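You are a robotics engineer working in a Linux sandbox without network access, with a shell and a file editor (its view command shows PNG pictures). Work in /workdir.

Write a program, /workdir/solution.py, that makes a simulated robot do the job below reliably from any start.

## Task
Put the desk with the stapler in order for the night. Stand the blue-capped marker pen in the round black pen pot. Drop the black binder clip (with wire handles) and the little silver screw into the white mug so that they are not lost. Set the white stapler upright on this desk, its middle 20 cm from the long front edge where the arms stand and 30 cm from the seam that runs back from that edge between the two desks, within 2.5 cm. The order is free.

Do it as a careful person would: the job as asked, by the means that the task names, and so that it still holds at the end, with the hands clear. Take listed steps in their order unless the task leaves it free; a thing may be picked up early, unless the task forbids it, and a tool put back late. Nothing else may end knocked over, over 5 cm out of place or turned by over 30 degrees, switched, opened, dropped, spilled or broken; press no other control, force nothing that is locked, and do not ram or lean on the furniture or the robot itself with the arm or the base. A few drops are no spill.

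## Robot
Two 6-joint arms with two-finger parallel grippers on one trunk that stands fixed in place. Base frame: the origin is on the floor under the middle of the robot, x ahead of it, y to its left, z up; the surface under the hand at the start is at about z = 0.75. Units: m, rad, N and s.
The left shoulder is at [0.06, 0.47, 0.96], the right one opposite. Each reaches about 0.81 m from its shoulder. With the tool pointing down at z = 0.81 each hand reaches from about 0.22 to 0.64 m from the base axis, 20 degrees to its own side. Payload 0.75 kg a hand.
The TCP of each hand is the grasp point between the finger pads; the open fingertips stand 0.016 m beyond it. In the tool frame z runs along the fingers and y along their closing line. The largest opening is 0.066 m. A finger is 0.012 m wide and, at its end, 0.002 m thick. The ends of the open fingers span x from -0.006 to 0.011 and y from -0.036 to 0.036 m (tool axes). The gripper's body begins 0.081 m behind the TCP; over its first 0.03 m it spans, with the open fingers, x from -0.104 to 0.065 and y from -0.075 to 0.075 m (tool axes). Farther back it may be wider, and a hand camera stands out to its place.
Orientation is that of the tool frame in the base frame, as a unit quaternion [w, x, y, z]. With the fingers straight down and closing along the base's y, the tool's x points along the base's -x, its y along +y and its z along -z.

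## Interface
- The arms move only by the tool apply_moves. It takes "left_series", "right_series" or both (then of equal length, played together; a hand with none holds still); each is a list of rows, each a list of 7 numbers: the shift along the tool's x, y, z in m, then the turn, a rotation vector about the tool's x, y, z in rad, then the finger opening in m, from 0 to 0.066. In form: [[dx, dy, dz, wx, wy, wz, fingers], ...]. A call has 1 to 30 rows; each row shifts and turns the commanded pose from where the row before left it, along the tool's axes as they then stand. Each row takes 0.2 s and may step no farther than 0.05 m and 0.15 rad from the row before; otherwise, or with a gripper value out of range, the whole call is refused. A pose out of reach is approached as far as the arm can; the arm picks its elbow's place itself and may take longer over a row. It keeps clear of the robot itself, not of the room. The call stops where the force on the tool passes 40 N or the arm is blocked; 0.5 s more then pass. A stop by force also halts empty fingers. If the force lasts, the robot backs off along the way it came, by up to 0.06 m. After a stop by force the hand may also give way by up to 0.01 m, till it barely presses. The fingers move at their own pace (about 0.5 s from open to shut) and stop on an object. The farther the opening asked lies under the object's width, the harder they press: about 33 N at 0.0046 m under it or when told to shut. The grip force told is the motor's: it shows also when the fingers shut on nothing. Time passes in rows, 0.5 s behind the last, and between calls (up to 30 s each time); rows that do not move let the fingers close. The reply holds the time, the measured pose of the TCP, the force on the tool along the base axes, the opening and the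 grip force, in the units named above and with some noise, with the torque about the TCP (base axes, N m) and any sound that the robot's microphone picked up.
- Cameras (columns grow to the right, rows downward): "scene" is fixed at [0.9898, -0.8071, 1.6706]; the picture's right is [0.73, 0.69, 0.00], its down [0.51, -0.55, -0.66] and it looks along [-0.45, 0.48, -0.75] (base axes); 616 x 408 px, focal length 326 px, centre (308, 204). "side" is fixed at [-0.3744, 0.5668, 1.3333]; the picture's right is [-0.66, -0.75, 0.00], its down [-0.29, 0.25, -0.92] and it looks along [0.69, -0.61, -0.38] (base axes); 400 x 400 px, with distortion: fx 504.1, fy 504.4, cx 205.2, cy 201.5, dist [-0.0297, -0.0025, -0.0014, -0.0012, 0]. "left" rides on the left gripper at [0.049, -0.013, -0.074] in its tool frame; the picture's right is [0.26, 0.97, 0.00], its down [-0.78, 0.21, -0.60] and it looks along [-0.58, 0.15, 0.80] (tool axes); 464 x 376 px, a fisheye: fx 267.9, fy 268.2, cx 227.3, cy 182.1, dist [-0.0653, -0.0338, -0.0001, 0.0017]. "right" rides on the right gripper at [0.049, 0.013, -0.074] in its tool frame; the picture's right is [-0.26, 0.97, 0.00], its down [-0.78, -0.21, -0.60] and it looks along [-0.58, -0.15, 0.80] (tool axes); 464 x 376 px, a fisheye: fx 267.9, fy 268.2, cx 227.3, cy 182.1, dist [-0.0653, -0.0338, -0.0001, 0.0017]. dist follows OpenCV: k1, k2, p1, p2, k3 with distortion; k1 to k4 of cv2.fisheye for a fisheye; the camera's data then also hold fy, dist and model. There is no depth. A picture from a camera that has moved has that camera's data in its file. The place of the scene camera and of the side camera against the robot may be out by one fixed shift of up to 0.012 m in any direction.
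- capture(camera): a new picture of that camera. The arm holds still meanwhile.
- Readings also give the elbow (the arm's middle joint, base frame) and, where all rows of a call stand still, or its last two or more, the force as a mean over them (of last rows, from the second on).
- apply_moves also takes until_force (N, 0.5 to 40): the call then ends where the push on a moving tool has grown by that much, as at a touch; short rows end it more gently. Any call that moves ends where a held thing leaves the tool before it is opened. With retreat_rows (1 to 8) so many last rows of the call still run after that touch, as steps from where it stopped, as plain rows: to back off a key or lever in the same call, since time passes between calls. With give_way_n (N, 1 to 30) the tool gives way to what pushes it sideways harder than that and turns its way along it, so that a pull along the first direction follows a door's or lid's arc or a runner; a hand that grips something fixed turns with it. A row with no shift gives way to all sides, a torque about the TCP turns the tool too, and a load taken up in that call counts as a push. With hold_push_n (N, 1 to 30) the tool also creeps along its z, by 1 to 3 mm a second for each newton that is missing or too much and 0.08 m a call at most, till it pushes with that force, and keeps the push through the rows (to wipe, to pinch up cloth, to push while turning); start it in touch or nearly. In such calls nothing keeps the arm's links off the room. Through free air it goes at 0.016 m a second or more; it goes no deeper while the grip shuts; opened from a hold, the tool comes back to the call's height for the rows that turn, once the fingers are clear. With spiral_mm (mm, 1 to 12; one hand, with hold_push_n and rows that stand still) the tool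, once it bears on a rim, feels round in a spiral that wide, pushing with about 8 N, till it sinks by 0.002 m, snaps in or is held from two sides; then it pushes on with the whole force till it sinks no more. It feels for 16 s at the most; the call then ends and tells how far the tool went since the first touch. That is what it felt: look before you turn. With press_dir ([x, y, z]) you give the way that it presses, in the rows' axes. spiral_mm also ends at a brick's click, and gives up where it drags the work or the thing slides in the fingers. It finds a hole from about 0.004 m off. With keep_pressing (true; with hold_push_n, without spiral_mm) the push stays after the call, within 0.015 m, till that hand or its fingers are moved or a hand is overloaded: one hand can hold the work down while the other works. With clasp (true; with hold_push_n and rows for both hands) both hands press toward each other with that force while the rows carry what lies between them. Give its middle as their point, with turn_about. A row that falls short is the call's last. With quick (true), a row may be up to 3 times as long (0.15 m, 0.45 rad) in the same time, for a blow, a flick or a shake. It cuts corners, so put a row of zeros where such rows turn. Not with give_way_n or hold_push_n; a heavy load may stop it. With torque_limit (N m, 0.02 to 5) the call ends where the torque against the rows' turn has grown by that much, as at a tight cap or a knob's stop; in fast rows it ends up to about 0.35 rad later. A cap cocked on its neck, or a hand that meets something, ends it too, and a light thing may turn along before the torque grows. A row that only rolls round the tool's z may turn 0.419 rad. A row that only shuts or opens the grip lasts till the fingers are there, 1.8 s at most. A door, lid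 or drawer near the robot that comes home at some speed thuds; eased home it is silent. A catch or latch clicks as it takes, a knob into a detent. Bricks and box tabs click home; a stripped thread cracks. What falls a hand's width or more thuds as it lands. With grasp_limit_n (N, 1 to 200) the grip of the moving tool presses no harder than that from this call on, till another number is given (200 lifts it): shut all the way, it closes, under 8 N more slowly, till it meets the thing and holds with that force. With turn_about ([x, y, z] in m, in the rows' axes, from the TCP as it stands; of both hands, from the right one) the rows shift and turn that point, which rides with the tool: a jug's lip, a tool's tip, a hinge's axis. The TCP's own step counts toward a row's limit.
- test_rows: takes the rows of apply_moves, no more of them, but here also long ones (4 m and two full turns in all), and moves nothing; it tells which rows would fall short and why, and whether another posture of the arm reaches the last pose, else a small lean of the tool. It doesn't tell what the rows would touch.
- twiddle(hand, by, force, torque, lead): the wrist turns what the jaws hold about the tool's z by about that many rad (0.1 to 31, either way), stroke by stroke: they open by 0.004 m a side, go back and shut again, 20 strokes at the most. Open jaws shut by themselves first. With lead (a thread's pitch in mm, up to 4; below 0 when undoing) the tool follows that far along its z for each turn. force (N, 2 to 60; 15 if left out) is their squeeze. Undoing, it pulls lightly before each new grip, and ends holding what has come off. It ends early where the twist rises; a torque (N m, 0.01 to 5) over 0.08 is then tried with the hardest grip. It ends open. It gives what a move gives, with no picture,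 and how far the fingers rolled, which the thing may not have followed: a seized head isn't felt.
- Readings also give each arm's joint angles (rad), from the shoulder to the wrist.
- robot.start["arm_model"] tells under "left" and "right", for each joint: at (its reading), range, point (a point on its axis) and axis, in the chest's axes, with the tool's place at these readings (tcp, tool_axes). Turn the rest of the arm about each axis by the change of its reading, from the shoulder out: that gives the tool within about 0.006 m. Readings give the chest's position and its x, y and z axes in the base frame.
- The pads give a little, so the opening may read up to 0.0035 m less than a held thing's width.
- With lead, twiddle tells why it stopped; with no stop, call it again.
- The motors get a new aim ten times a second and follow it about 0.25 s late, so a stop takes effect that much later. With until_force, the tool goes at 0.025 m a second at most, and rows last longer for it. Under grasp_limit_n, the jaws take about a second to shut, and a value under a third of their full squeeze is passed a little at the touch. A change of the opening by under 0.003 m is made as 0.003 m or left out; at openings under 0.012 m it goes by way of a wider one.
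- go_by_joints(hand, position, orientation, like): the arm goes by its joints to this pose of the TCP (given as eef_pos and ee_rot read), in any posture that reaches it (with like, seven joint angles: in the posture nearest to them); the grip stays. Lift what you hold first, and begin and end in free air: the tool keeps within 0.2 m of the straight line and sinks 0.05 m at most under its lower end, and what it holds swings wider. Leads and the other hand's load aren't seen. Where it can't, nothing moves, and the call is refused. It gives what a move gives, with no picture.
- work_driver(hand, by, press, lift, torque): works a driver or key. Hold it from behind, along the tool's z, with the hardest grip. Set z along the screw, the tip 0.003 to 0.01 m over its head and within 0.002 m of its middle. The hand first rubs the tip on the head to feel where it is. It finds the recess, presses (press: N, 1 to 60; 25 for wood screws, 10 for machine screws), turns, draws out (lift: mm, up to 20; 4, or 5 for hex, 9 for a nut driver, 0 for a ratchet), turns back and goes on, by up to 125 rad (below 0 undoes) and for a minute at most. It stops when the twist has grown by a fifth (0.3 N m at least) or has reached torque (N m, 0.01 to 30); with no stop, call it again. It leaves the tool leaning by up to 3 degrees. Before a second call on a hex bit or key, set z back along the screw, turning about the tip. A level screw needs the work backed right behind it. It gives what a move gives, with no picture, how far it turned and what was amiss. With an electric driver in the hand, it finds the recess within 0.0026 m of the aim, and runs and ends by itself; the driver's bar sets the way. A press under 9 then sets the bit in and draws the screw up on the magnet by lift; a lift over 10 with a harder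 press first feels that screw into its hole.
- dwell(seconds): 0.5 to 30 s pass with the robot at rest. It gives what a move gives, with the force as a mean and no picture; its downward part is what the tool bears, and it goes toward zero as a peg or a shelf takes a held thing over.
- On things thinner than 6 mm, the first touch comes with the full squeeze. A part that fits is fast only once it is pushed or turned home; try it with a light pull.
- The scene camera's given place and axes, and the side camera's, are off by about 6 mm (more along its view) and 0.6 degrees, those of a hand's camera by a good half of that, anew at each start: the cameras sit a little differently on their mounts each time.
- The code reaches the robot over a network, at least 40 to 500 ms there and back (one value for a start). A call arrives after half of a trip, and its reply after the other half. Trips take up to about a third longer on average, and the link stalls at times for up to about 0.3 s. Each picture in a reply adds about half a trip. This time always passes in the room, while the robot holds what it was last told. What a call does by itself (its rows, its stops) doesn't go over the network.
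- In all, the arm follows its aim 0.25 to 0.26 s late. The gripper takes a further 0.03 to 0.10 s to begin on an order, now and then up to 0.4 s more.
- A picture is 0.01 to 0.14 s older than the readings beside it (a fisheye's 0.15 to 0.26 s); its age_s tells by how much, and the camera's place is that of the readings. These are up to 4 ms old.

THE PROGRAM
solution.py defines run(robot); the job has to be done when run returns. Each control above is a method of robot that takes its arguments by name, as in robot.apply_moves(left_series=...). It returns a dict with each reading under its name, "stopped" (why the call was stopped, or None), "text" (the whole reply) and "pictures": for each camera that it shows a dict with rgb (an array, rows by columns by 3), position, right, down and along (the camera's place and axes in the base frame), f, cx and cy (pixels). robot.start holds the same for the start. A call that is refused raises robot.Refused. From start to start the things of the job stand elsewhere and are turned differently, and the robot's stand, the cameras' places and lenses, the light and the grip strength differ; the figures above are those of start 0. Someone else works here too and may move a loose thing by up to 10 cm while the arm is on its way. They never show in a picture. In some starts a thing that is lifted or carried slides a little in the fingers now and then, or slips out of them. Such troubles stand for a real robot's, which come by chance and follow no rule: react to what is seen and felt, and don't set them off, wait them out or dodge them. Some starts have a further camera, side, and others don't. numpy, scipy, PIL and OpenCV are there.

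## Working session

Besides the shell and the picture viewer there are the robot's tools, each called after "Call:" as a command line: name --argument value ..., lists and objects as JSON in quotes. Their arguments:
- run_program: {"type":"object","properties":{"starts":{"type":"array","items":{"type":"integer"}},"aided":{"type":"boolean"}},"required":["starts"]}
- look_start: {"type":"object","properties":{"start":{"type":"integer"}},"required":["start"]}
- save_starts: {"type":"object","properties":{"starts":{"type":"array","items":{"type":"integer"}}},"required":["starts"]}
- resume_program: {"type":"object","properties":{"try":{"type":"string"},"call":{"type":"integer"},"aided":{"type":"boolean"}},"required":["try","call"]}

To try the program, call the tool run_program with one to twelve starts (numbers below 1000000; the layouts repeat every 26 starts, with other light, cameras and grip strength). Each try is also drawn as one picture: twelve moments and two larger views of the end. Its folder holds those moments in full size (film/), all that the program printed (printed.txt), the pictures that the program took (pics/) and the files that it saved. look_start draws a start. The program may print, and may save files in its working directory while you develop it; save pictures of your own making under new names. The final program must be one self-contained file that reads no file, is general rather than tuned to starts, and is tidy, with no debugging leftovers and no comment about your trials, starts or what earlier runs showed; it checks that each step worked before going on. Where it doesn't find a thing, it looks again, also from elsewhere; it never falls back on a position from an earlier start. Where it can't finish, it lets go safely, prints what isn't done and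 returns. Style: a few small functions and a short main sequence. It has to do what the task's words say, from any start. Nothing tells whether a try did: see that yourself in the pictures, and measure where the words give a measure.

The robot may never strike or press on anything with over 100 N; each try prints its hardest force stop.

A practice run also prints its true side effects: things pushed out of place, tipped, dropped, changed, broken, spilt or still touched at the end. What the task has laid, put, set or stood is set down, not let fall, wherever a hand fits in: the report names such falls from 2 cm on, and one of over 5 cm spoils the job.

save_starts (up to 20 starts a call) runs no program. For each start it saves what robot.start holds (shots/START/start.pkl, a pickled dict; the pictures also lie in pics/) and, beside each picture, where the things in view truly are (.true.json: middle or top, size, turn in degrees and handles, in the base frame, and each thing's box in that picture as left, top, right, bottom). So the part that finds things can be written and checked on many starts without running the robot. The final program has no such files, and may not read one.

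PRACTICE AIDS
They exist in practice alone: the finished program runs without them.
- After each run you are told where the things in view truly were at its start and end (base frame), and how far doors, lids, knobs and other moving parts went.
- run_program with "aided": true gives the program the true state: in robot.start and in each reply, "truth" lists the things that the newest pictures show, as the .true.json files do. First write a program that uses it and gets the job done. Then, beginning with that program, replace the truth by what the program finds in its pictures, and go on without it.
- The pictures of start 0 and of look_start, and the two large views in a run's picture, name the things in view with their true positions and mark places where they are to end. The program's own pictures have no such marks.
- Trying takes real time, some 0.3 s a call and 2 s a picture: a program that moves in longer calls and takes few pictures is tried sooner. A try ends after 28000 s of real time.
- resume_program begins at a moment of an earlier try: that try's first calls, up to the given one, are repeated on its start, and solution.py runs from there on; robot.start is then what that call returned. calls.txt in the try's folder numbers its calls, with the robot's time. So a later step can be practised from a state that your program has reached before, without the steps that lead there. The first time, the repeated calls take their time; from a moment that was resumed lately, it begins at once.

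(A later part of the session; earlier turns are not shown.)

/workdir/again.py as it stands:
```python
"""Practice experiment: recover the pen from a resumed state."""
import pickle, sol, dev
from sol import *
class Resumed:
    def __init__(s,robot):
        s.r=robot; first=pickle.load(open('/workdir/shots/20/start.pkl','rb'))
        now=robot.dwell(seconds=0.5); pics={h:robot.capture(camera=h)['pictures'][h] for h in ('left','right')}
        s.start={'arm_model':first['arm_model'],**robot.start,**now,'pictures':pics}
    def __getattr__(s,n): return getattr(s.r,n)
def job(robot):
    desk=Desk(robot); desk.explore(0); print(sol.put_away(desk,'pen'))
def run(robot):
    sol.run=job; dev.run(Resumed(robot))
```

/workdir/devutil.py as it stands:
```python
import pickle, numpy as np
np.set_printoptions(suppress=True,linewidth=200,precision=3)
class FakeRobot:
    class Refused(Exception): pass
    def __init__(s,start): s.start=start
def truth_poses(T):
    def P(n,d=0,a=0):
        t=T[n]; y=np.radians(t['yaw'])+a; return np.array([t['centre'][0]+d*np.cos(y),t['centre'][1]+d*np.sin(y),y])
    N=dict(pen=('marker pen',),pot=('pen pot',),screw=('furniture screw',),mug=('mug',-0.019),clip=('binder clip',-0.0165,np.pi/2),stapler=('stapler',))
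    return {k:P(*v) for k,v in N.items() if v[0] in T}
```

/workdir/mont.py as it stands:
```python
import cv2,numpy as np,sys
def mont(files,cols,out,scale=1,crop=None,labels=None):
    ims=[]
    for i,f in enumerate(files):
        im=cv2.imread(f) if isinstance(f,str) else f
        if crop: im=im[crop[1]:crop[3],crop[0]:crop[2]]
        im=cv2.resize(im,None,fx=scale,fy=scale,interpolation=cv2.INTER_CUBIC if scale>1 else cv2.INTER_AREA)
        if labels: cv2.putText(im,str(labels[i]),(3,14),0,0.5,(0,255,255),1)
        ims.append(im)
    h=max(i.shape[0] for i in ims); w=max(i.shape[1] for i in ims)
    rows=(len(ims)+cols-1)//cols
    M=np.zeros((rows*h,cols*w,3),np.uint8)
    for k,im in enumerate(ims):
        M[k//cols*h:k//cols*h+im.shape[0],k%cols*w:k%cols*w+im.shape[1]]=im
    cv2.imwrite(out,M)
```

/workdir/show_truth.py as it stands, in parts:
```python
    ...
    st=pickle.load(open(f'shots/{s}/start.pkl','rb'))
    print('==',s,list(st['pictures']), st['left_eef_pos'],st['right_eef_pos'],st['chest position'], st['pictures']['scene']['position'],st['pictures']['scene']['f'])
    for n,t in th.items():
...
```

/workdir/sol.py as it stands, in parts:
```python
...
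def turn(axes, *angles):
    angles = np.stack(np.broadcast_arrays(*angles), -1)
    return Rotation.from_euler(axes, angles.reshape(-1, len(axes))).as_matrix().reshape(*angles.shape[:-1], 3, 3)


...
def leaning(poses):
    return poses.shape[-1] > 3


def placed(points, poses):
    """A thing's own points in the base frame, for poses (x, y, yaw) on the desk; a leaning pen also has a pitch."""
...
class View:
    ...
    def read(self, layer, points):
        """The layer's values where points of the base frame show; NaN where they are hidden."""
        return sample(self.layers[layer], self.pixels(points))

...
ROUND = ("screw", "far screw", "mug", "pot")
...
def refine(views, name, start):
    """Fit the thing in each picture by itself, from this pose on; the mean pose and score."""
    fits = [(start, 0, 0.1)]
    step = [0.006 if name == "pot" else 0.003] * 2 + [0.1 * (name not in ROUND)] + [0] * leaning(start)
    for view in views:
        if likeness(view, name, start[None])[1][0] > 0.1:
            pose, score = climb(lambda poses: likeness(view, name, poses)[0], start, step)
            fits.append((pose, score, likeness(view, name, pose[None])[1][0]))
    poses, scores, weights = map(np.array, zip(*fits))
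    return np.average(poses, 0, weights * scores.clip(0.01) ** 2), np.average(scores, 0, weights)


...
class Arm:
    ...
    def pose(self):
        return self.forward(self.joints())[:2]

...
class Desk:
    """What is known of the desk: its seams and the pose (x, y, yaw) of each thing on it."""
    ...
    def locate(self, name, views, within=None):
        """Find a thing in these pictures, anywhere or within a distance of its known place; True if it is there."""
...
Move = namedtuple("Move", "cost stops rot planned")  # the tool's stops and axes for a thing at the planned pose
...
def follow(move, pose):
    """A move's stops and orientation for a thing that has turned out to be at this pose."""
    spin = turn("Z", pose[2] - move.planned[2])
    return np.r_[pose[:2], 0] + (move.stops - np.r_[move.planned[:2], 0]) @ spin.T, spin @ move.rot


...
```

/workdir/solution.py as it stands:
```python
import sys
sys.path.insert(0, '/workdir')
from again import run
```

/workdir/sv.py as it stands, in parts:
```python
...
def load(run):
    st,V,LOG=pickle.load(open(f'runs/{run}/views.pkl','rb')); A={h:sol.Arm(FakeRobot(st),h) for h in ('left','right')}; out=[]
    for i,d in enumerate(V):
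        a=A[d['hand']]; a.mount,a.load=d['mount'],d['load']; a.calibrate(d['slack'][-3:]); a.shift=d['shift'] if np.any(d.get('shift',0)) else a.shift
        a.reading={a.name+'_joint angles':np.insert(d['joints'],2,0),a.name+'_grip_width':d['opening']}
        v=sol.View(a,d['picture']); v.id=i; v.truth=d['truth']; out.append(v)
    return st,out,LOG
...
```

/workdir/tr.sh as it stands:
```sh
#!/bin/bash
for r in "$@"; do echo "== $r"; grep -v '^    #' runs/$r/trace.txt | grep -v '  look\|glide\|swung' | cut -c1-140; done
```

```bash
cd /workdir && cp sol.py sol_v12.py && cat ed.py && python - <<'E'
s=open('sol.py').read()
a='''[0.1 * (name not in ROUND)] + [0] * leaning(start)'''
assert a in s
s=s.replace(a,'''[0.1 * (name not in ROUND)] + [0.05] * leaning(start)''')
a='''    spin = turn("Z", pose[2] - move.planned[2])
    return np.r_[pose[:2], 0] + (move.stops - np.r_[move.planned[:2], 0]) @ spin.T, spin @ move.rot
'''
assert a in s
s=s.replace(a,'''    old, new = (placed(np.eye(4, 3), at) for at in (move.planned, pose))
    spin = (new[:3] - new[3]).T @ (old[:3] - old[3])
    return new[3] + (move.stops - old[3]) @ spin.T, spin @ move.rot
''')
open('sol.py','w').write(s)
E
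cat > t77.py <<'E'
import sys,time,numpy as np,sol,sol_v12
from sv import load
m=sol.Move(0,np.random.rand(3,3),sol.turn('ZY',.3,.2)@sol.DOWN,np.array([.3,.2,1.]))
for a,b in zip(sol.follow(m,np.array([.31,.19,1.2])),sol_v12.follow(m,np.array([.31,.19,1.2]))): print(abs(a-b).max())
st,V,LOG=load('038_start20')
from devutil import *
d=sol.Desk(FakeRobot(st)); d.back,d.seam=.706,.403
for ids,close in ((range(0,12),(15,16)),(range(18,30),(30,31)),(range(33,45),(45,46))):
    t=time.time(); print(d.locate('pen',[V[i] for i in ids]),(d.at['pen']*[1000,1000,57.3,57.3]).round(),time.time()-t)
    for i in close: print('  ',d.locate('pen',[V[i]],0.027),(d.at['pen']*[1000,1000,57.3,57.3]).round())
E
python t77.py
```

```text
class Ed:
    def __init__(s,f='sol.py'): s.f=f; s.s=open(f).read()
    def rep(s,a,b,n=1):
        assert s.s.count(a)==n,(a,s.s.count(a)); s.s=s.s.replace(a,b)
    def between(s,a,b,new):
        assert s.s.count(a)==1,(a,s.s.count(a))
        i=s.s.index(a); j=s.s.index(b,i) if b else len(s.s); s.s=s.s[:i]+new+s.s[j:]
    def save(s): open(s.f,'w').write(s.s)
2.220446049250313e-16
1.1102230246251565e-16
True [ 236. -114.  353.   49.] 45.43857145309448
   True [ 222. -120.  350.   45.]
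   True [ 218. -121.  350.   42.]
True [ 238. -110.  350.   48.] 47.61125469207764
   True [ 222. -119.  347.   45.]
   True [ 219. -120.  349.   42.]
True [ 237. -100.  340.   40.] 48.50486779212952
   True [ 229. -111.  340.   37.]
   True [ 229. -113.  339.   36.]
```

Call:
resume_program --try "033_start20" --call 77

```text
start 20: the program ran to its end; ended at 264 s after 119 calls; force stops 0; side effects: none; picture: runs/039_start20/film.png
truly, at the start (base frame, m): marker pen middle [0.276, -0.123, 0.759], turned 143.0 degrees; pen pot middle [0.411, -0.238, 0.799], turned 29.0 degrees; furniture screw middle [0.283, 0.378, 0.756], turned 116.0 degrees; mug middle [0.433, 0.333, 0.797], turned 50.0 degrees; binder clip middle [0.428, 0.016, 0.758], turned -78.0 degrees; stapler middle [0.568, 0.093, 0.763], turned -81.0 degrees; front right desk top [0.39, -0.2, 0.75], turned -90.0 degrees; stapler arm middle [0.568, 0.092, 0.792], turned to 0.0 degrees (shut 0.0, open 7.0); staple magazine middle [0.567, 0.095, 0.771], turned to -0.0 degrees (shut 0.0, open 6.0); phone stand cradle middle [0.658, 0.012, 0.787], turned to 0.0 degrees (shut 0.0, open 50.0); phone stand middle [0.654, 0.009, 0.76], turned -81.0 degrees; ball head thumb screw middle [0.646, 0.139, 0.768], turned to 0.0 degrees (shut 0.0, open 180.0); camera ball head middle [0.644, 0.111, 0.767], turned -90.0 degrees; ball head camera plate middle [0.667, 0.092, 0.767], turned to -0.0 degrees (shut 0.0, open 120.0)
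truly, at the end (base frame, m): marker pen middle [0.43, -0.247, 0.821], turned -26.0 degrees; pen pot middle [0.411, -0.238, 0.799], turned 29.0 degrees; furniture screw middle [0.283, 0.378, 0.756], turned 116.0 degrees; mug middle [0.433, 0.333, 0.797], turned 50.0 degrees; binder clip middle [0.428, 0.016, 0.758], turned -78.0 degrees; stapler middle [0.568, 0.093, 0.763], turned -81.0 degrees; front right desk top [0.39, -0.2, 0.75], turned -90.0 degrees; phone clamp middle [0.642, -0.346, 0.763], turned -91.0 degrees; clamp jaw middle [0.68, -0.347, 0.761], slid to -0.0 (shut 0.0, open 0.032); phone stand cradle middle [0.658, 0.012, 0.787], turned to 0.0 degrees (shut 0.0, open 50.0); phone stand middle [0.654, 0.009, 0.76], turned -81.0 degrees; stapler arm middle [0.568, 0.092, 0.792], turned to 0.0 degrees (shut 0.0, open 7.0); ball head camera plate middle [0.667, 0.092, 0.767], turned to -0.0 degrees (shut 0.0, open 120.0); camera ball head middle [0.644, 0.111, 0.767], turned -90.0 degrees
truly, parts that move: stapler arm turns from 0 (shut) to 7 (open) degrees: 0 at the start, 0 to 0 on the way, 0 at the end; staple magazine turns from 0 (shut) to 6 (open) degrees: -0 at the start, -0 to -0 on the way, -0 at the end; phone stand cradle turns from 0 (shut) to 50 (open) degrees: 0 at the start, 0 to 0 on the way, 0 at the end; ball head thumb screw turns from 0 (shut) to 180 (open) degrees: 0 at the start, 0 to 0 on the way, 0 at the end; ball head camera plate turns from 0 (shut) to 120 (open) degrees: -0 at the start, -0 to -0 on the way, -0 at the end; clamp jaw slides from 0 (shut) to 32 (open) mm: -0 at the start, -0 to -0 on the way, -0 at the end
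True
```

```bash
cd /workdir && ./tr.sh 039_start20 | tail -16; sed -n 70,100p runs/036_start24/calls.txt | cut -c1-150; echo; sed -n 380,400p runs/033_start20/calls.txt | cut -c1-150
```

```text
seam (707)
  find pot 14 1 -> (414,-237) (0) score 0.83  
PLAN pen right cost 0.17 point (46,0,3) tilt 0 roll 0 (266,-118,777) None
  find pen 15 1 -> (240,-120) (348,42) score 0.46  
  feel False off (-1,0,-0) herr (-0)
  find pen 16 1 -> (228,-121) (348,35) score 0.68  
PICKED pen w 19.2
  find pot 17 1 -> (415,-238) (0) score 0.80  
  gauge (4,0,8) tip 5
  feel True off (1,2,16) herr (-0)
  floor True
PUT_IN pen None
  find pot 19 1 -> (413,-238) (0) score 0.61  
  new 515
PUT_AWAY pen True
end calls 116 clock 263.9 real 234
70 108.8 s apply_moves
71 110.5 s go_by_joints
72 112.4 s go_by_joints
73 113.6 s go_by_joints
74 114.7 s apply_moves
75 115.8 s apply_moves
76 116.8 s apply_moves
77 117.9 s apply_moves
78 119.0 s apply_moves
79 120.0 s apply_moves
80 121.1 s apply_moves
81 122.2 s apply_moves
82 123.3 s apply_moves
83 124.3 s apply_moves
84 125.9 s apply_moves
85 128.5 s apply_moves
86 130.0 s apply_moves
87 131.4 s go_by_joints
88 131.5 s capture
89 133.2 s go_by_joints
90 134.6 s go_by_joints
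91 136.2 s go_by_joints
92 136.4 s capture
93 138.3 s go_by_joints
94 138.4 s capture
95 140.3 s go_by_joints
96 140.5 s capture
97 141.9 s go_by_joints
98 142.1 s capture
99 144.0 s go_by_joints
100 144.1 s capture

380 618.0 s apply_moves
381 619.0 s apply_moves
382 620.0 s apply_moves
383 621.0 s apply_moves
384 622.0 s apply_moves
385 623.0 s apply_moves
386 623.1 s capture
387 624.5 s apply_moves
388 627.9 s apply_moves
389 629.3 s apply_moves
390 631.0 s go_by_joints
391 631.1 s capture
392 633.1 s go_by_joints
393 634.5 s go_by_joints
394 634.6 s capture
395 636.3 s go_by_joints
396 636.4 s capture
397 638.2 s go_by_joints
398 638.3 s capture
399 639.6 s go_by_joints
400 639.6 s capture
```

Call:
resume_program --try "036_start24" --call 90

```text
start 24: the program ran to its end; ended at 293 s after 113 calls; force stops 0; side effects: none; picture: runs/040_start24/film.png
truly, at the start (base frame, m): marker pen middle [0.325, -0.079, 0.759], turned -125.0 degrees; pen pot middle [0.448, -0.148, 0.799], turned -59.0 degrees; furniture screw middle [0.369, 0.374, 0.756], turned 87.0 degrees; mug middle [0.491, 0.208, 0.797], turned -169.0 degrees; binder clip middle [0.365, 0.093, 0.758], turned 15.0 degrees; stapler middle [0.619, 0.13, 0.763], turned -81.0 degrees; front right desk top [0.44, -0.15, 0.75], turned -90.0 degrees; stapler arm middle [0.619, 0.129, 0.792], turned to 0.0 degrees (shut 0.0, open 7.0); phone stand cradle middle [0.708, 0.062, 0.787], turned to 0.0 degrees (shut 0.0, open 50.0)
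truly, at the end (base frame, m): marker pen middle [0.467, -0.155, 0.821], turned 166.0 degrees; pen pot middle [0.449, -0.15, 0.799], turned -58.0 degrees; furniture screw middle [0.369, 0.374, 0.756], turned 87.0 degrees; mug middle [0.491, 0.208, 0.797], turned -169.0 degrees; binder clip middle [0.365, 0.093, 0.758], turned 15.0 degrees; stapler middle [0.619, 0.13, 0.763], turned -81.0 degrees; front right desk top [0.44, -0.15, 0.75], turned -90.0 degrees; phone clamp middle [0.692, -0.296, 0.763], turned -91.0 degrees; clamp jaw middle [0.73, -0.297, 0.761], slid to -0.0 (shut 0.0, open 0.032); stapler arm middle [0.619, 0.129, 0.792], turned to 0.0 degrees (shut 0.0, open 7.0); phone stand cradle middle [0.708, 0.062, 0.787], turned to 0.0 degrees (shut 0.0, open 50.0); staple magazine middle [0.618, 0.132, 0.771], turned to -0.0 degrees (shut 0.0, open 6.0); phone stand middle [0.704, 0.059, 0.76], turned -81.0 degrees; camera ball head middle [0.694, 0.161, 0.767], turned -90.0 degrees; ball head camera plate middle [0.717, 0.142, 0.767], turned to -0.0 degrees (shut 0.0, open 120.0)
truly, parts that move: stapler arm turns from 0 (shut) to 7 (open) degrees: 0 at the start, 0 to 0 on the way, 0 at the end; phone stand cradle turns from 0 (shut) to 50 (open) degrees: 0 at the start, 0 to 0 on the way, 0 at the end; ball head thumb screw turns from 0 (shut) to 180 (open) degrees: 0 at the start, 0 to 0 on the way, 0 at the end; ball head camera plate turns from 0 (shut) to 120 (open) degrees: -0 at the start, -0 to -0 on the way, -0 at the end; clamp jaw slides from 0 (shut) to 32 (open) mm: -0 at the start, -0 to -0 on the way, -0 at the end; staple magazine turns from 0 (shut) to 6 (open) degrees: -0 at the start, -0 to -0 on the way, -0 at the end
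True
```

Call:
resume_program --try "033_start20" --call 392

```text
start 20: the program ran to its end; ended at 774 s after 111 calls; force stops 0; side effects: none; picture: runs/041_start20/film.png
truly, at the start (base frame, m): marker pen middle [0.276, -0.123, 0.759], turned 143.0 degrees; pen pot middle [0.411, -0.238, 0.799], turned 29.0 degrees; furniture screw middle [0.283, 0.378, 0.756], turned 116.0 degrees; mug middle [0.433, 0.333, 0.797], turned 50.0 degrees; binder clip middle [0.428, 0.016, 0.758], turned -78.0 degrees; stapler middle [0.568, 0.093, 0.763], turned -81.0 degrees; front right desk top [0.39, -0.2, 0.75], turned -90.0 degrees; stapler arm middle [0.568, 0.092, 0.792], turned to 0.0 degrees (shut 0.0, open 7.0); staple magazine middle [0.567, 0.095, 0.771], turned to -0.0 degrees (shut 0.0, open 6.0); phone stand cradle middle [0.658, 0.012, 0.787], turned to 0.0 degrees (shut 0.0, open 50.0); phone stand middle [0.654, 0.009, 0.76], turned -81.0 degrees; ball head thumb screw middle [0.646, 0.139, 0.768], turned to 0.0 degrees (shut 0.0, open 180.0); camera ball head middle [0.644, 0.111, 0.767], turned -90.0 degrees; ball head camera plate middle [0.667, 0.092, 0.767], turned to -0.0 degrees (shut 0.0, open 120.0)
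truly, at the end (base frame, m): marker pen middle [0.406, -0.247, 0.822], turned 161.0 degrees; pen pot middle [0.408, -0.245, 0.799], turned 38.0 degrees; furniture screw middle [0.283, 0.378, 0.756], turned 116.0 degrees; mug middle [0.433, 0.333, 0.797], turned 50.0 degrees; binder clip middle [0.428, 0.016, 0.758], turned -78.0 degrees; stapler middle [0.568, 0.093, 0.763], turned -81.0 degrees; front right desk top [0.39, -0.2, 0.75], turned -90.0 degrees; phone clamp middle [0.642, -0.346, 0.763], turned -91.0 degrees; clamp jaw middle [0.68, -0.347, 0.761], slid to -0.0 (shut 0.0, open 0.032); phone stand cradle middle [0.658, 0.012, 0.787], turned to 0.0 degrees (shut 0.0, open 50.0); phone stand middle [0.654, 0.009, 0.76], turned -81.0 degrees; stapler arm middle [0.568, 0.092, 0.792], turned to 0.0 degrees (shut 0.0, open 7.0); staple magazine middle [0.567, 0.095, 0.771], turned to -0.0 degrees (shut 0.0, open 6.0); ball head camera plate middle [0.667, 0.092, 0.767], turned to -0.0 degrees (shut 0.0, open 120.0); camera ball head middle [0.644, 0.111, 0.767], turned -90.0 degrees
truly, parts that move: stapler arm turns from 0 (shut) to 7 (open) degrees: 0 at the start, 0 to 0 on the way, 0 at the end; staple magazine turns from 0 (shut) to 6 (open) degrees: -0 at the start, -0 to -0 on the way, -0 at the end; phone stand cradle turns from 0 (shut) to 50 (open) degrees: 0 at the start, 0 to 0 on the way, 0 at the end; ball head thumb screw turns from 0 (shut) to 180 (open) degrees: 0 at the start, 0 to 0 on the way, 0 at the end; ball head camera plate turns from 0 (shut) to 120 (open) degrees: -0 at the start, -0 to -0 on the way, -0 at the end; clamp jaw slides from 0 (shut) to 32 (open) mm: -0 at the start, -0 to -0 on the way, -0 at the end
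True
```

```bash
cd /workdir && ./tr.sh 040_start24 041_start20 | grep -v "seam\|slack"
```

```text
== 040_start24
  find pot 0 12 -> (450,-147) (0) score 0.62 next 0.11 
  find mug 0 12 -> (508,214) (0) score 0.85 next 0.48 
handle -171 None
  find stapler 0 12 -> (618,133) (280) score 0.79 next 0.44 
  find pen 0 12 -> (259,-102) (346) score 0.18 next 0.17 
  find pen 0 12 -> (223,-105) (183,-33) score 0.75 next 0.33 
  find clip 0 12 -> (369,81) (106) score 0.82 next 0.56 
  find screw 0 12 -> (368,373) (0) score 0.78 next 0.63 
  find pot 14 1 -> (448,-148) (0) score 0.81  
PLAN pen right cost 0.15 point (-46,0,3) tilt 0 roll 0 (258,-103,772) None
  find pen 15 1 -> (222,-105) (177,-37) score 0.70  
  feel False off (0,0,-1) herr (-0)
  find pen 16 1 -> (225,-104) (181,-38) score 0.79  
PICKED pen w 13.7
  find pot 17 1 -> (450,-150) (0) score 0.81  
  gauge (1,0,-3) tip 1
  feel True off (2,2,23) herr (-0)
  floor True
PUT_IN pen None
  find pot 19 1 -> (450,-151) (0) score 0.57  
  new 707
PUT_AWAY pen True
end calls 110 clock 292.5 real 244
== 041_start20
  find pot 0 12 -> (413,-234) (0) score 0.61 next 0.21 
  find mug 0 12 -> (412,320) (0) score 0.85 next 0.37 
handle 55 None
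  find stapler 0 12 -> (566,100) (280) score 0.63 next 0.24 
  find pen 0 12 -> (354,-167) (300) score 0.38 next 0.13 
  find pen 0 12 -> (365,-176) (301,-58) score 0.64 next 0.20 
  find clip 0 12 -> (414,18) (12) score 0.85 next 0.36 
  find screw 0 12 -> (276,375) (0) score 0.73 next 0.40 
  find pot 14 1 -> (414,-235) (0) score 0.78  
PLAN pen right cost 2.57 point (46,0,3) tilt -40 roll -0 (377,-196,855) None
  find pen 15 1 -> (364,-178) (302,-56) score 0.80  
  feel False off (0,-0,-1) herr (-0)
  find pen 16 1 -> (364,-179) (301,-55) score 0.45  
PICKED pen w 18.2
  find pot 17 1 -> (406,-244) (0) score 0.70  
  gauge (10,0,2) tip 1
  feel True off (1,0,13) herr (-0)
  floor True
PUT_IN pen None
  find pot 19 1 -> (408,-242) (0) score 0.85  
  new 570
PUT_AWAY pen True
end calls 108 clock 773.6 real 211
```

```bash
cd /workdir && cp sol.py sol_v13.py && cp sol.py solution.py && awk 'length>120' solution.py; python -m pyflakes solution.py 2>&1 | head; python -c "import solution; print('ok')"; ls runs | sed 's/.*start//' | sort -n | uniq | tr '\n' ' '
```

```text
python3.13: No module named pyflakes
ok
0 1 2 3 4 5 6 7 8 9 10 11 12 13 14 15 16 17 18 19 20 21 22 23 24 25 27 28 35 36 38 39 40 41 52 53 54 55 56 57 58 59 60 61 62 63 64 65 66 67 78 79 80 82 84 85 90 92 104 105 106 107 109 111 112 118 132 136 137 139 141 142 143 144 157 158 160 163 166 169 170 171 196 224 227 230 231 233 
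```

Call:
run_program --starts '[312,313,314,315,316,317]'

```text
start 312: the program ran to its end; ended at 521 s after 325 calls; force stops 0; side effects: none; picture: runs/042_start312/film.png
truly, at the start (base frame, m): marker pen middle [0.349, -0.049, 0.759], turned -33.0 degrees; pen pot middle [0.38, -0.264, 0.799], turned -50.0 degrees; furniture screw middle [0.312, 0.106, 0.756], turned -69.0 degrees; mug middle [0.344, 0.243, 0.797], turned 99.0 degrees; binder clip middle [0.451, -0.094, 0.758], turned 171.0 degrees; stapler middle [0.586, 0.076, 0.763], turned -80.0 degrees; front right desk top [0.39, -0.2, 0.75], turned -90.0 degrees; stapler arm middle [0.586, 0.074, 0.792], turned to 0.0 degrees (shut 0.0, open 7.0); staple magazine middle [0.586, 0.077, 0.771], turned to -0.0 degrees (shut 0.0, open 6.0); ball head thumb screw middle [0.646, 0.14, 0.768], turned to 0.0 degrees (shut 0.0, open 180.0); camera ball head middle [0.643, 0.111, 0.767], turned -90.0 degrees; ball head camera plate middle [0.667, 0.092, 0.767], turned to -0.0 degrees (shut 0.0, open 120.0); phone stand cradle middle [0.658, 0.012, 0.787], turned to 0.0 degrees (shut 0.0, open 50.0)
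truly, at the end (base frame, m): marker pen middle [0.391, -0.267, 0.822], turned -40.0 degrees; pen pot middle [0.38, -0.264, 0.799], turned -50.0 degrees; mug middle [0.344, 0.243, 0.797], turned 99.0 degrees; binder clip middle [0.343, 0.219, 0.759], turned -98.0 degrees; stapler middle [0.291, 0.102, 0.763], turned 164.0 degrees; front right desk top [0.39, -0.2, 0.75], turned -90.0 degrees
truly, parts that move: stapler arm turns from 0 (shut) to 7 (open) degrees: 0 at the start, 0 to 0 on the way, 0 at the end; staple magazine turns from 0 (shut) to 6 (open) degrees: -0 at the start, -0 to -0 on the way, -0 at the end; ball head thumb screw turns from 0 (shut) to 180 (open) degrees: 0 at the start, 0 to 0 on the way, 0 at the end; ball head camera plate turns from 0 (shut) to 120 (open) degrees: -0 at the start, -0 to 0.5 on the way, 0 at the end; phone stand cradle turns from 0 (shut) to 50 (open) degrees: 0 at the start, 0 to 0 on the way, 0 at the end; clamp jaw slides from 0 (shut) to 32 (open) mm: -0 at the start, -0 to -0 on the way, -0 at the end

start 313: the program ran to its end; ended at 373 s after 319 calls; force stops 0; side effects: none; picture: runs/042_start313/film.png
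truly, at the start (base frame, m): marker pen middle [0.261, -0.16, 0.759], turned -126.0 degrees; pen pot middle [0.479, -0.148, 0.799], turned 90.0 degrees; furniture screw middle [0.404, 0.201, 0.756], turned -28.0 degrees; mug middle [0.576, 0.278, 0.797], turned -12.0 degrees; binder clip middle [0.462, 0.131, 0.758], turned -125.0 degrees; stapler middle [0.617, 0.092, 0.763], turned -81.0 degrees; front right desk top [0.44, -0.15, 0.75], turned -90.0 degrees; stapler arm middle [0.617, 0.091, 0.792], turned to 0.0 degrees (shut 0.0, open 7.0); staple magazine middle [0.616, 0.094, 0.771], turned to -0.0 degrees (shut 0.0, open 6.0); phone stand cradle middle [0.708, 0.062, 0.787], turned to 0.0 degrees (shut 0.0, open 50.0)
truly, at the end (base frame, m): marker pen middle [0.481, -0.151, 0.822], turned -39.0 degrees; pen pot middle [0.479, -0.148, 0.799], turned 90.0 degrees; furniture screw middle [0.567, 0.286, 0.762], turned 27.0 degrees; mug middle [0.576, 0.278, 0.797], turned -12.0 degrees; binder clip middle [0.56, 0.27, 0.782], turned -31.0 degrees; stapler middle [0.344, 0.148, 0.763], turned -149.0 degrees; front right desk top [0.44, -0.15, 0.75], turned -90.0 degrees
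truly, parts that move: stapler arm turns from 0 (shut) to 7 (open) degrees: 0 at the start, 0 to 0 on the way, 0 at the end; staple magazine turns from 0 (shut) to 6 (open) degrees: -0 at the start, -0 to -0 on the way, -0 at the end; phone stand cradle turns from 0 (shut) to 50 (open) degrees: 0 at the start, 0 to 0 on the way, 0 at the end; ball head thumb screw turns from 0 (shut) to 180 (open) degrees: 0 at the start, 0 to 0 on the way, 0 at the end; ball head camera plate turns from 0 (shut) to 120 (open) degrees: -0 at the start, -0 to -0 on the way, -0 at the end; clamp jaw slides from 0 (shut) to 32 (open) mm: -0 at the start, -0 to -0 on the way, -0 at the end

start 314: the program ran to its end; ended at 420 s after 327 calls; force stops 0; side effects: none; picture: runs/042_start314/film.png
truly, at the start (base frame, m): marker pen middle [0.288, -0.008, 0.759], turned 173.0 degrees; pen pot middle [0.471, -0.045, 0.799], turned -115.0 degrees; furniture screw middle [0.34, 0.217, 0.756], turned 18.0 degrees; mug middle [0.475, 0.374, 0.797], turned 43.0 degrees; binder clip middle [0.604, 0.079, 0.758], turned -160.0 degrees; stapler middle [0.667, 0.193, 0.763], turned -81.0 degrees; front right desk top [0.49, -0.15, 0.75], turned -90.0 degrees
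truly, at the end (base frame, m): marker pen middle [0.469, -0.038, 0.822], turned 19.0 degrees; pen pot middle [0.471, -0.045, 0.799], turned -115.0 degrees; mug middle [0.475, 0.374, 0.797], turned 43.0 degrees; binder clip middle [0.457, 0.362, 0.774], turned 175.0 degrees; stapler middle [0.4, 0.15, 0.763], turned -135.0 degrees; front right desk top [0.49, -0.15, 0.75], turned -90.0 degrees
truly, parts that move: stapler arm turns from 0 (shut) to 7 (open) degrees: 0 at the start, 0 to 0 on the way, 0 at the end; staple magazine turns from 0 (shut) to 6 (open) degrees: -0 at the start, -0 to -0 on the way, -0 at the end; ball head thumb screw turns from 0 (shut) to 180 (open) degrees: 0 at the start, 0 to 0 on the way, 0 at the end; ball head camera plate turns from 0 (shut) to 120 (open) degrees: -0 at the start, -0 to -0 on the way, -0 at the end; phone stand cradle turns from 0 (shut) to 50 (open) degrees: 0 at the start, 0 to 0 on the way, 0 at the end; clamp jaw slides from 0 (shut) to 32 (open) mm: -0 at the start, -0 to -0 on the way, -0 at the end

start 315: the program ran to its end; ended at 402 s after 324 calls; force stops 0; side effects: none; picture: runs/042_start315/film.png
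truly, at the start (base frame, m): marker pen middle [0.362, 0.058, 0.759], turned 169.0 degrees; pen pot middle [0.447, -0.107, 0.799], turned 172.0 degrees; furniture screw middle [0.32, 0.268, 0.756], turned 13.0 degrees; mug middle [0.403, 0.406, 0.797], turned -76.0 degrees; binder clip middle [0.489, 0.039, 0.758], turned -130.0 degrees; stapler middle [0.621, 0.207, 0.763], turned -81.0 degrees; front right desk top [0.44, -0.1, 0.75], turned -90.0 degrees
truly, at the end (base frame, m): marker pen middle [0.452, -0.113, 0.822], turned -36.0 degrees; pen pot middle [0.447, -0.107, 0.799], turned 172.0 degrees; furniture screw middle [0.421, 0.421, 0.762], turned 19.0 degrees; mug middle [0.403, 0.406, 0.797], turned -76.0 degrees; binder clip middle [0.39, 0.423, 0.782], turned -120.0 degrees; stapler middle [0.351, 0.197, 0.763], turned -136.0 degrees; front right desk top [0.44, -0.1, 0.75], turned -90.0 degrees; stapler arm middle [0.349, 0.196, 0.792], turned to 0.0 degrees (shut 0.0, open 7.0)
truly, parts that move: stapler arm turns from 0 (shut) to 7 (open) degrees: 0 at the start, 0 to 0 on the way, 0 at the end; staple magazine turns from 0 (shut) to 6 (open) degrees: -0 at the start, -0 to -0 on the way, -0 at the end; ball head thumb screw turns from 0 (shut) to 180 (open) degrees: 0 at the start, 0 to 0 on the way, 0 at the end; phone stand cradle turns from 0 (shut) to 50 (open) degrees: 0 at the start, 0 to 0 on the way, 0 at the end; ball head camera plate turns from 0 (shut) to 120 (open) degrees: -0 at the start, -0 to -0 on the way, -0 at the end; clamp jaw slides from 0 (shut) to 32 (open) mm: -0 at the start, -0 to -0 on the way, -0 at the end

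start 316: the program ran to its end; ended at 456 s after 333 calls; force stops 0; side effects: none; picture: runs/042_start316/film.png
truly, at the start (base frame, m): marker pen middle [0.271, 0.101, 0.759], turned -8.0 degrees; pen pot middle [0.595, -0.024, 0.799], turned -159.0 degrees; furniture screw middle [0.251, 0.397, 0.756], turned -142.0 degrees; mug middle [0.498, 0.441, 0.797], turned -31.0 degrees; binder clip middle [0.458, 0.016, 0.758], turned 149.0 degrees; stapler middle [0.623, 0.17, 0.763], turned -81.0 degrees; front right desk top [0.44, -0.1, 0.75], turned -90.0 degrees
truly, at the end (base frame, m): marker pen middle [0.598, -0.025, 0.822], turned -71.0 degrees; pen pot middle [0.595, -0.024, 0.799], turned -159.0 degrees; furniture screw middle [0.484, 0.432, 0.761], turned 113.0 degrees; mug middle [0.498, 0.441, 0.797], turned -31.0 degrees; binder clip middle [0.477, 0.454, 0.782], turned 151.0 degrees; stapler middle [0.345, 0.203, 0.763], turned -164.0 degrees; front right desk top [0.44, -0.1, 0.75], turned -90.0 degrees; stapler arm middle [0.343, 0.202, 0.792], turned to 0.0 degrees (shut 0.0, open 7.0)
truly, parts that move: stapler arm turns from 0 (shut) to 7 (open) degrees: 0 at the start, 0 to 0 on the way, 0 at the end; staple magazine turns from 0 (shut) to 6 (open) degrees: -0 at the start, -0 to -0 on the way, -0 at the end; ball head thumb screw turns from 0 (shut) to 180 (open) degrees: 0 at the start, 0 to 0 on the way, 0 at the end; phone stand cradle turns from 0 (shut) to 50 (open) degrees: 0 at the start, 0 to 0 on the way, 0 at the end; ball head camera plate turns from 0 (shut) to 120 (open) degrees: -0 at the start, -0 to 0.1 on the way, 0.1 at the end; clamp jaw slides from 0 (shut) to 32 (open) mm: -0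 at the start, -0 to -0 on the way, -0 at the end

start 317: the program ran to its end; ended at 394 s after 314 calls; force stops 0; side effects: none; picture: runs/042_start317/film.png
truly, at the start (base frame, m): marker pen middle [0.243, -0.104, 0.759], turned -43.0 degrees; pen pot middle [0.563, -0.176, 0.799], turned 20.0 degrees; furniture screw middle [0.377, 0.168, 0.756], turned -53.0 degrees; mug middle [0.567, 0.41, 0.797], turned 80.0 degrees; binder clip middle [0.405, 0.043, 0.758], turned -36.0 degrees; stapler middle [0.62, 0.098, 0.763], turned -81.0 degrees; front right desk top [0.44, -0.15, 0.75], turned -90.0 degrees; stapler arm middle [0.62, 0.097, 0.792], turned to 0.0 degrees (shut 0.0, open 7.0); staple magazine middle [0.619, 0.1, 0.771], turned to -0.0 degrees (shut 0.0, open 6.0)
truly, at the end (base frame, m): marker pen middle [0.56, -0.172, 0.822], turned -91.0 degrees; pen pot middle [0.563, -0.176, 0.799], turned 20.0 degrees; furniture screw middle [0.573, 0.406, 0.761], turned 119.0 degrees; mug middle [0.567, 0.41, 0.797], turned 80.0 degrees; binder clip middle [0.551, 0.395, 0.782], turned -61.0 degrees; stapler middle [0.354, 0.152, 0.763], turned -150.0 degrees; front right desk top [0.44, -0.15, 0.75], turned -90.0 degrees
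truly, parts that move: stapler arm turns from 0 (shut) to 7 (open) degrees: 0 at the start, 0 to 0 on the way, 0 at the end; staple magazine turns from 0 (shut) to 6 (open) degrees: -0 at the start, -0 to -0 on the way, -0 at the end; ball head thumb screw turns from 0 (shut) to 180 (open) degrees: 0 at the start, 0 to 0 on the way, 0 at the end; ball head camera plate turns from 0 (shut) to 120 (open) degrees: -0 at the start, -0 to -0 on the way, -0 at the end; phone stand cradle turns from 0 (shut) to 50 (open) degrees: 0 at the start, 0 to 0 on the way, 0 at the end; clamp jaw slides from 0 (shut) to 32 (open) mm: -0 at the start, -0 to -0 on the way, -0 at the end
```

```bash
cd /workdir && for r in runs/042_*; do echo $r; cat $r/printed.txt; done; cat > sheet2.py <<'E'
import sys,glob,cv2,numpy as np,json
# the pictures of a run that look down into the mug: sheet2.py run x y [run x y ...]
rows=[]
a=sys.argv[1:]
for run,x,y in zip(a[::3],a[1::3],a[2::3]):
    ims=[]
    for p in sorted(glob.glob(f'runs/{run}/pics/*.png')):
        if not('left' in p or 'right' in p): continue
        j=json.load(open(p[:-3]+'json')); d=np.array([float(x),float(y),0.76])-j['position']
        if np.hypot(*d[:2])>0.06 or not 0.22<-d[2]<0.31: continue
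        r=np.array([j['right'],j['down'],j['along']])@d; th=np.arctan2(np.hypot(*r[:2]),r[2]); u=(r[:2]/np.hypot(*r[:2])*th*j['f']+[j['cx'],j['cy']])
        im=cv2.resize(cv2.getRectSubPix(cv2.imread(p),(150,150),tuple(map(float,u))),(375,375),interpolation=cv2.INTER_CUBIC)
        im=(255*(im/255.)**0.6).astype(np.uint8)
        cv2.putText(im,run+' '+p.split('/')[-1][:-4],(5,18),0,0.55,(0,255,255),2); ims.append(im)
    ims=ims[-5:]
    while len(ims)<5: ims.append(np.zeros((375,375,3),np.uint8))
    rows.append(np.hstack(ims))
cv2.imwrite('v/a.png',np.vstack(rows))
E
python sheet2.py 042_start312 0.347 0.224 042_start314 0.461 0.361
```

```text
runs/042_start312
runs/042_start313
runs/042_start314
runs/042_start315
runs/042_start316
runs/042_start317
```

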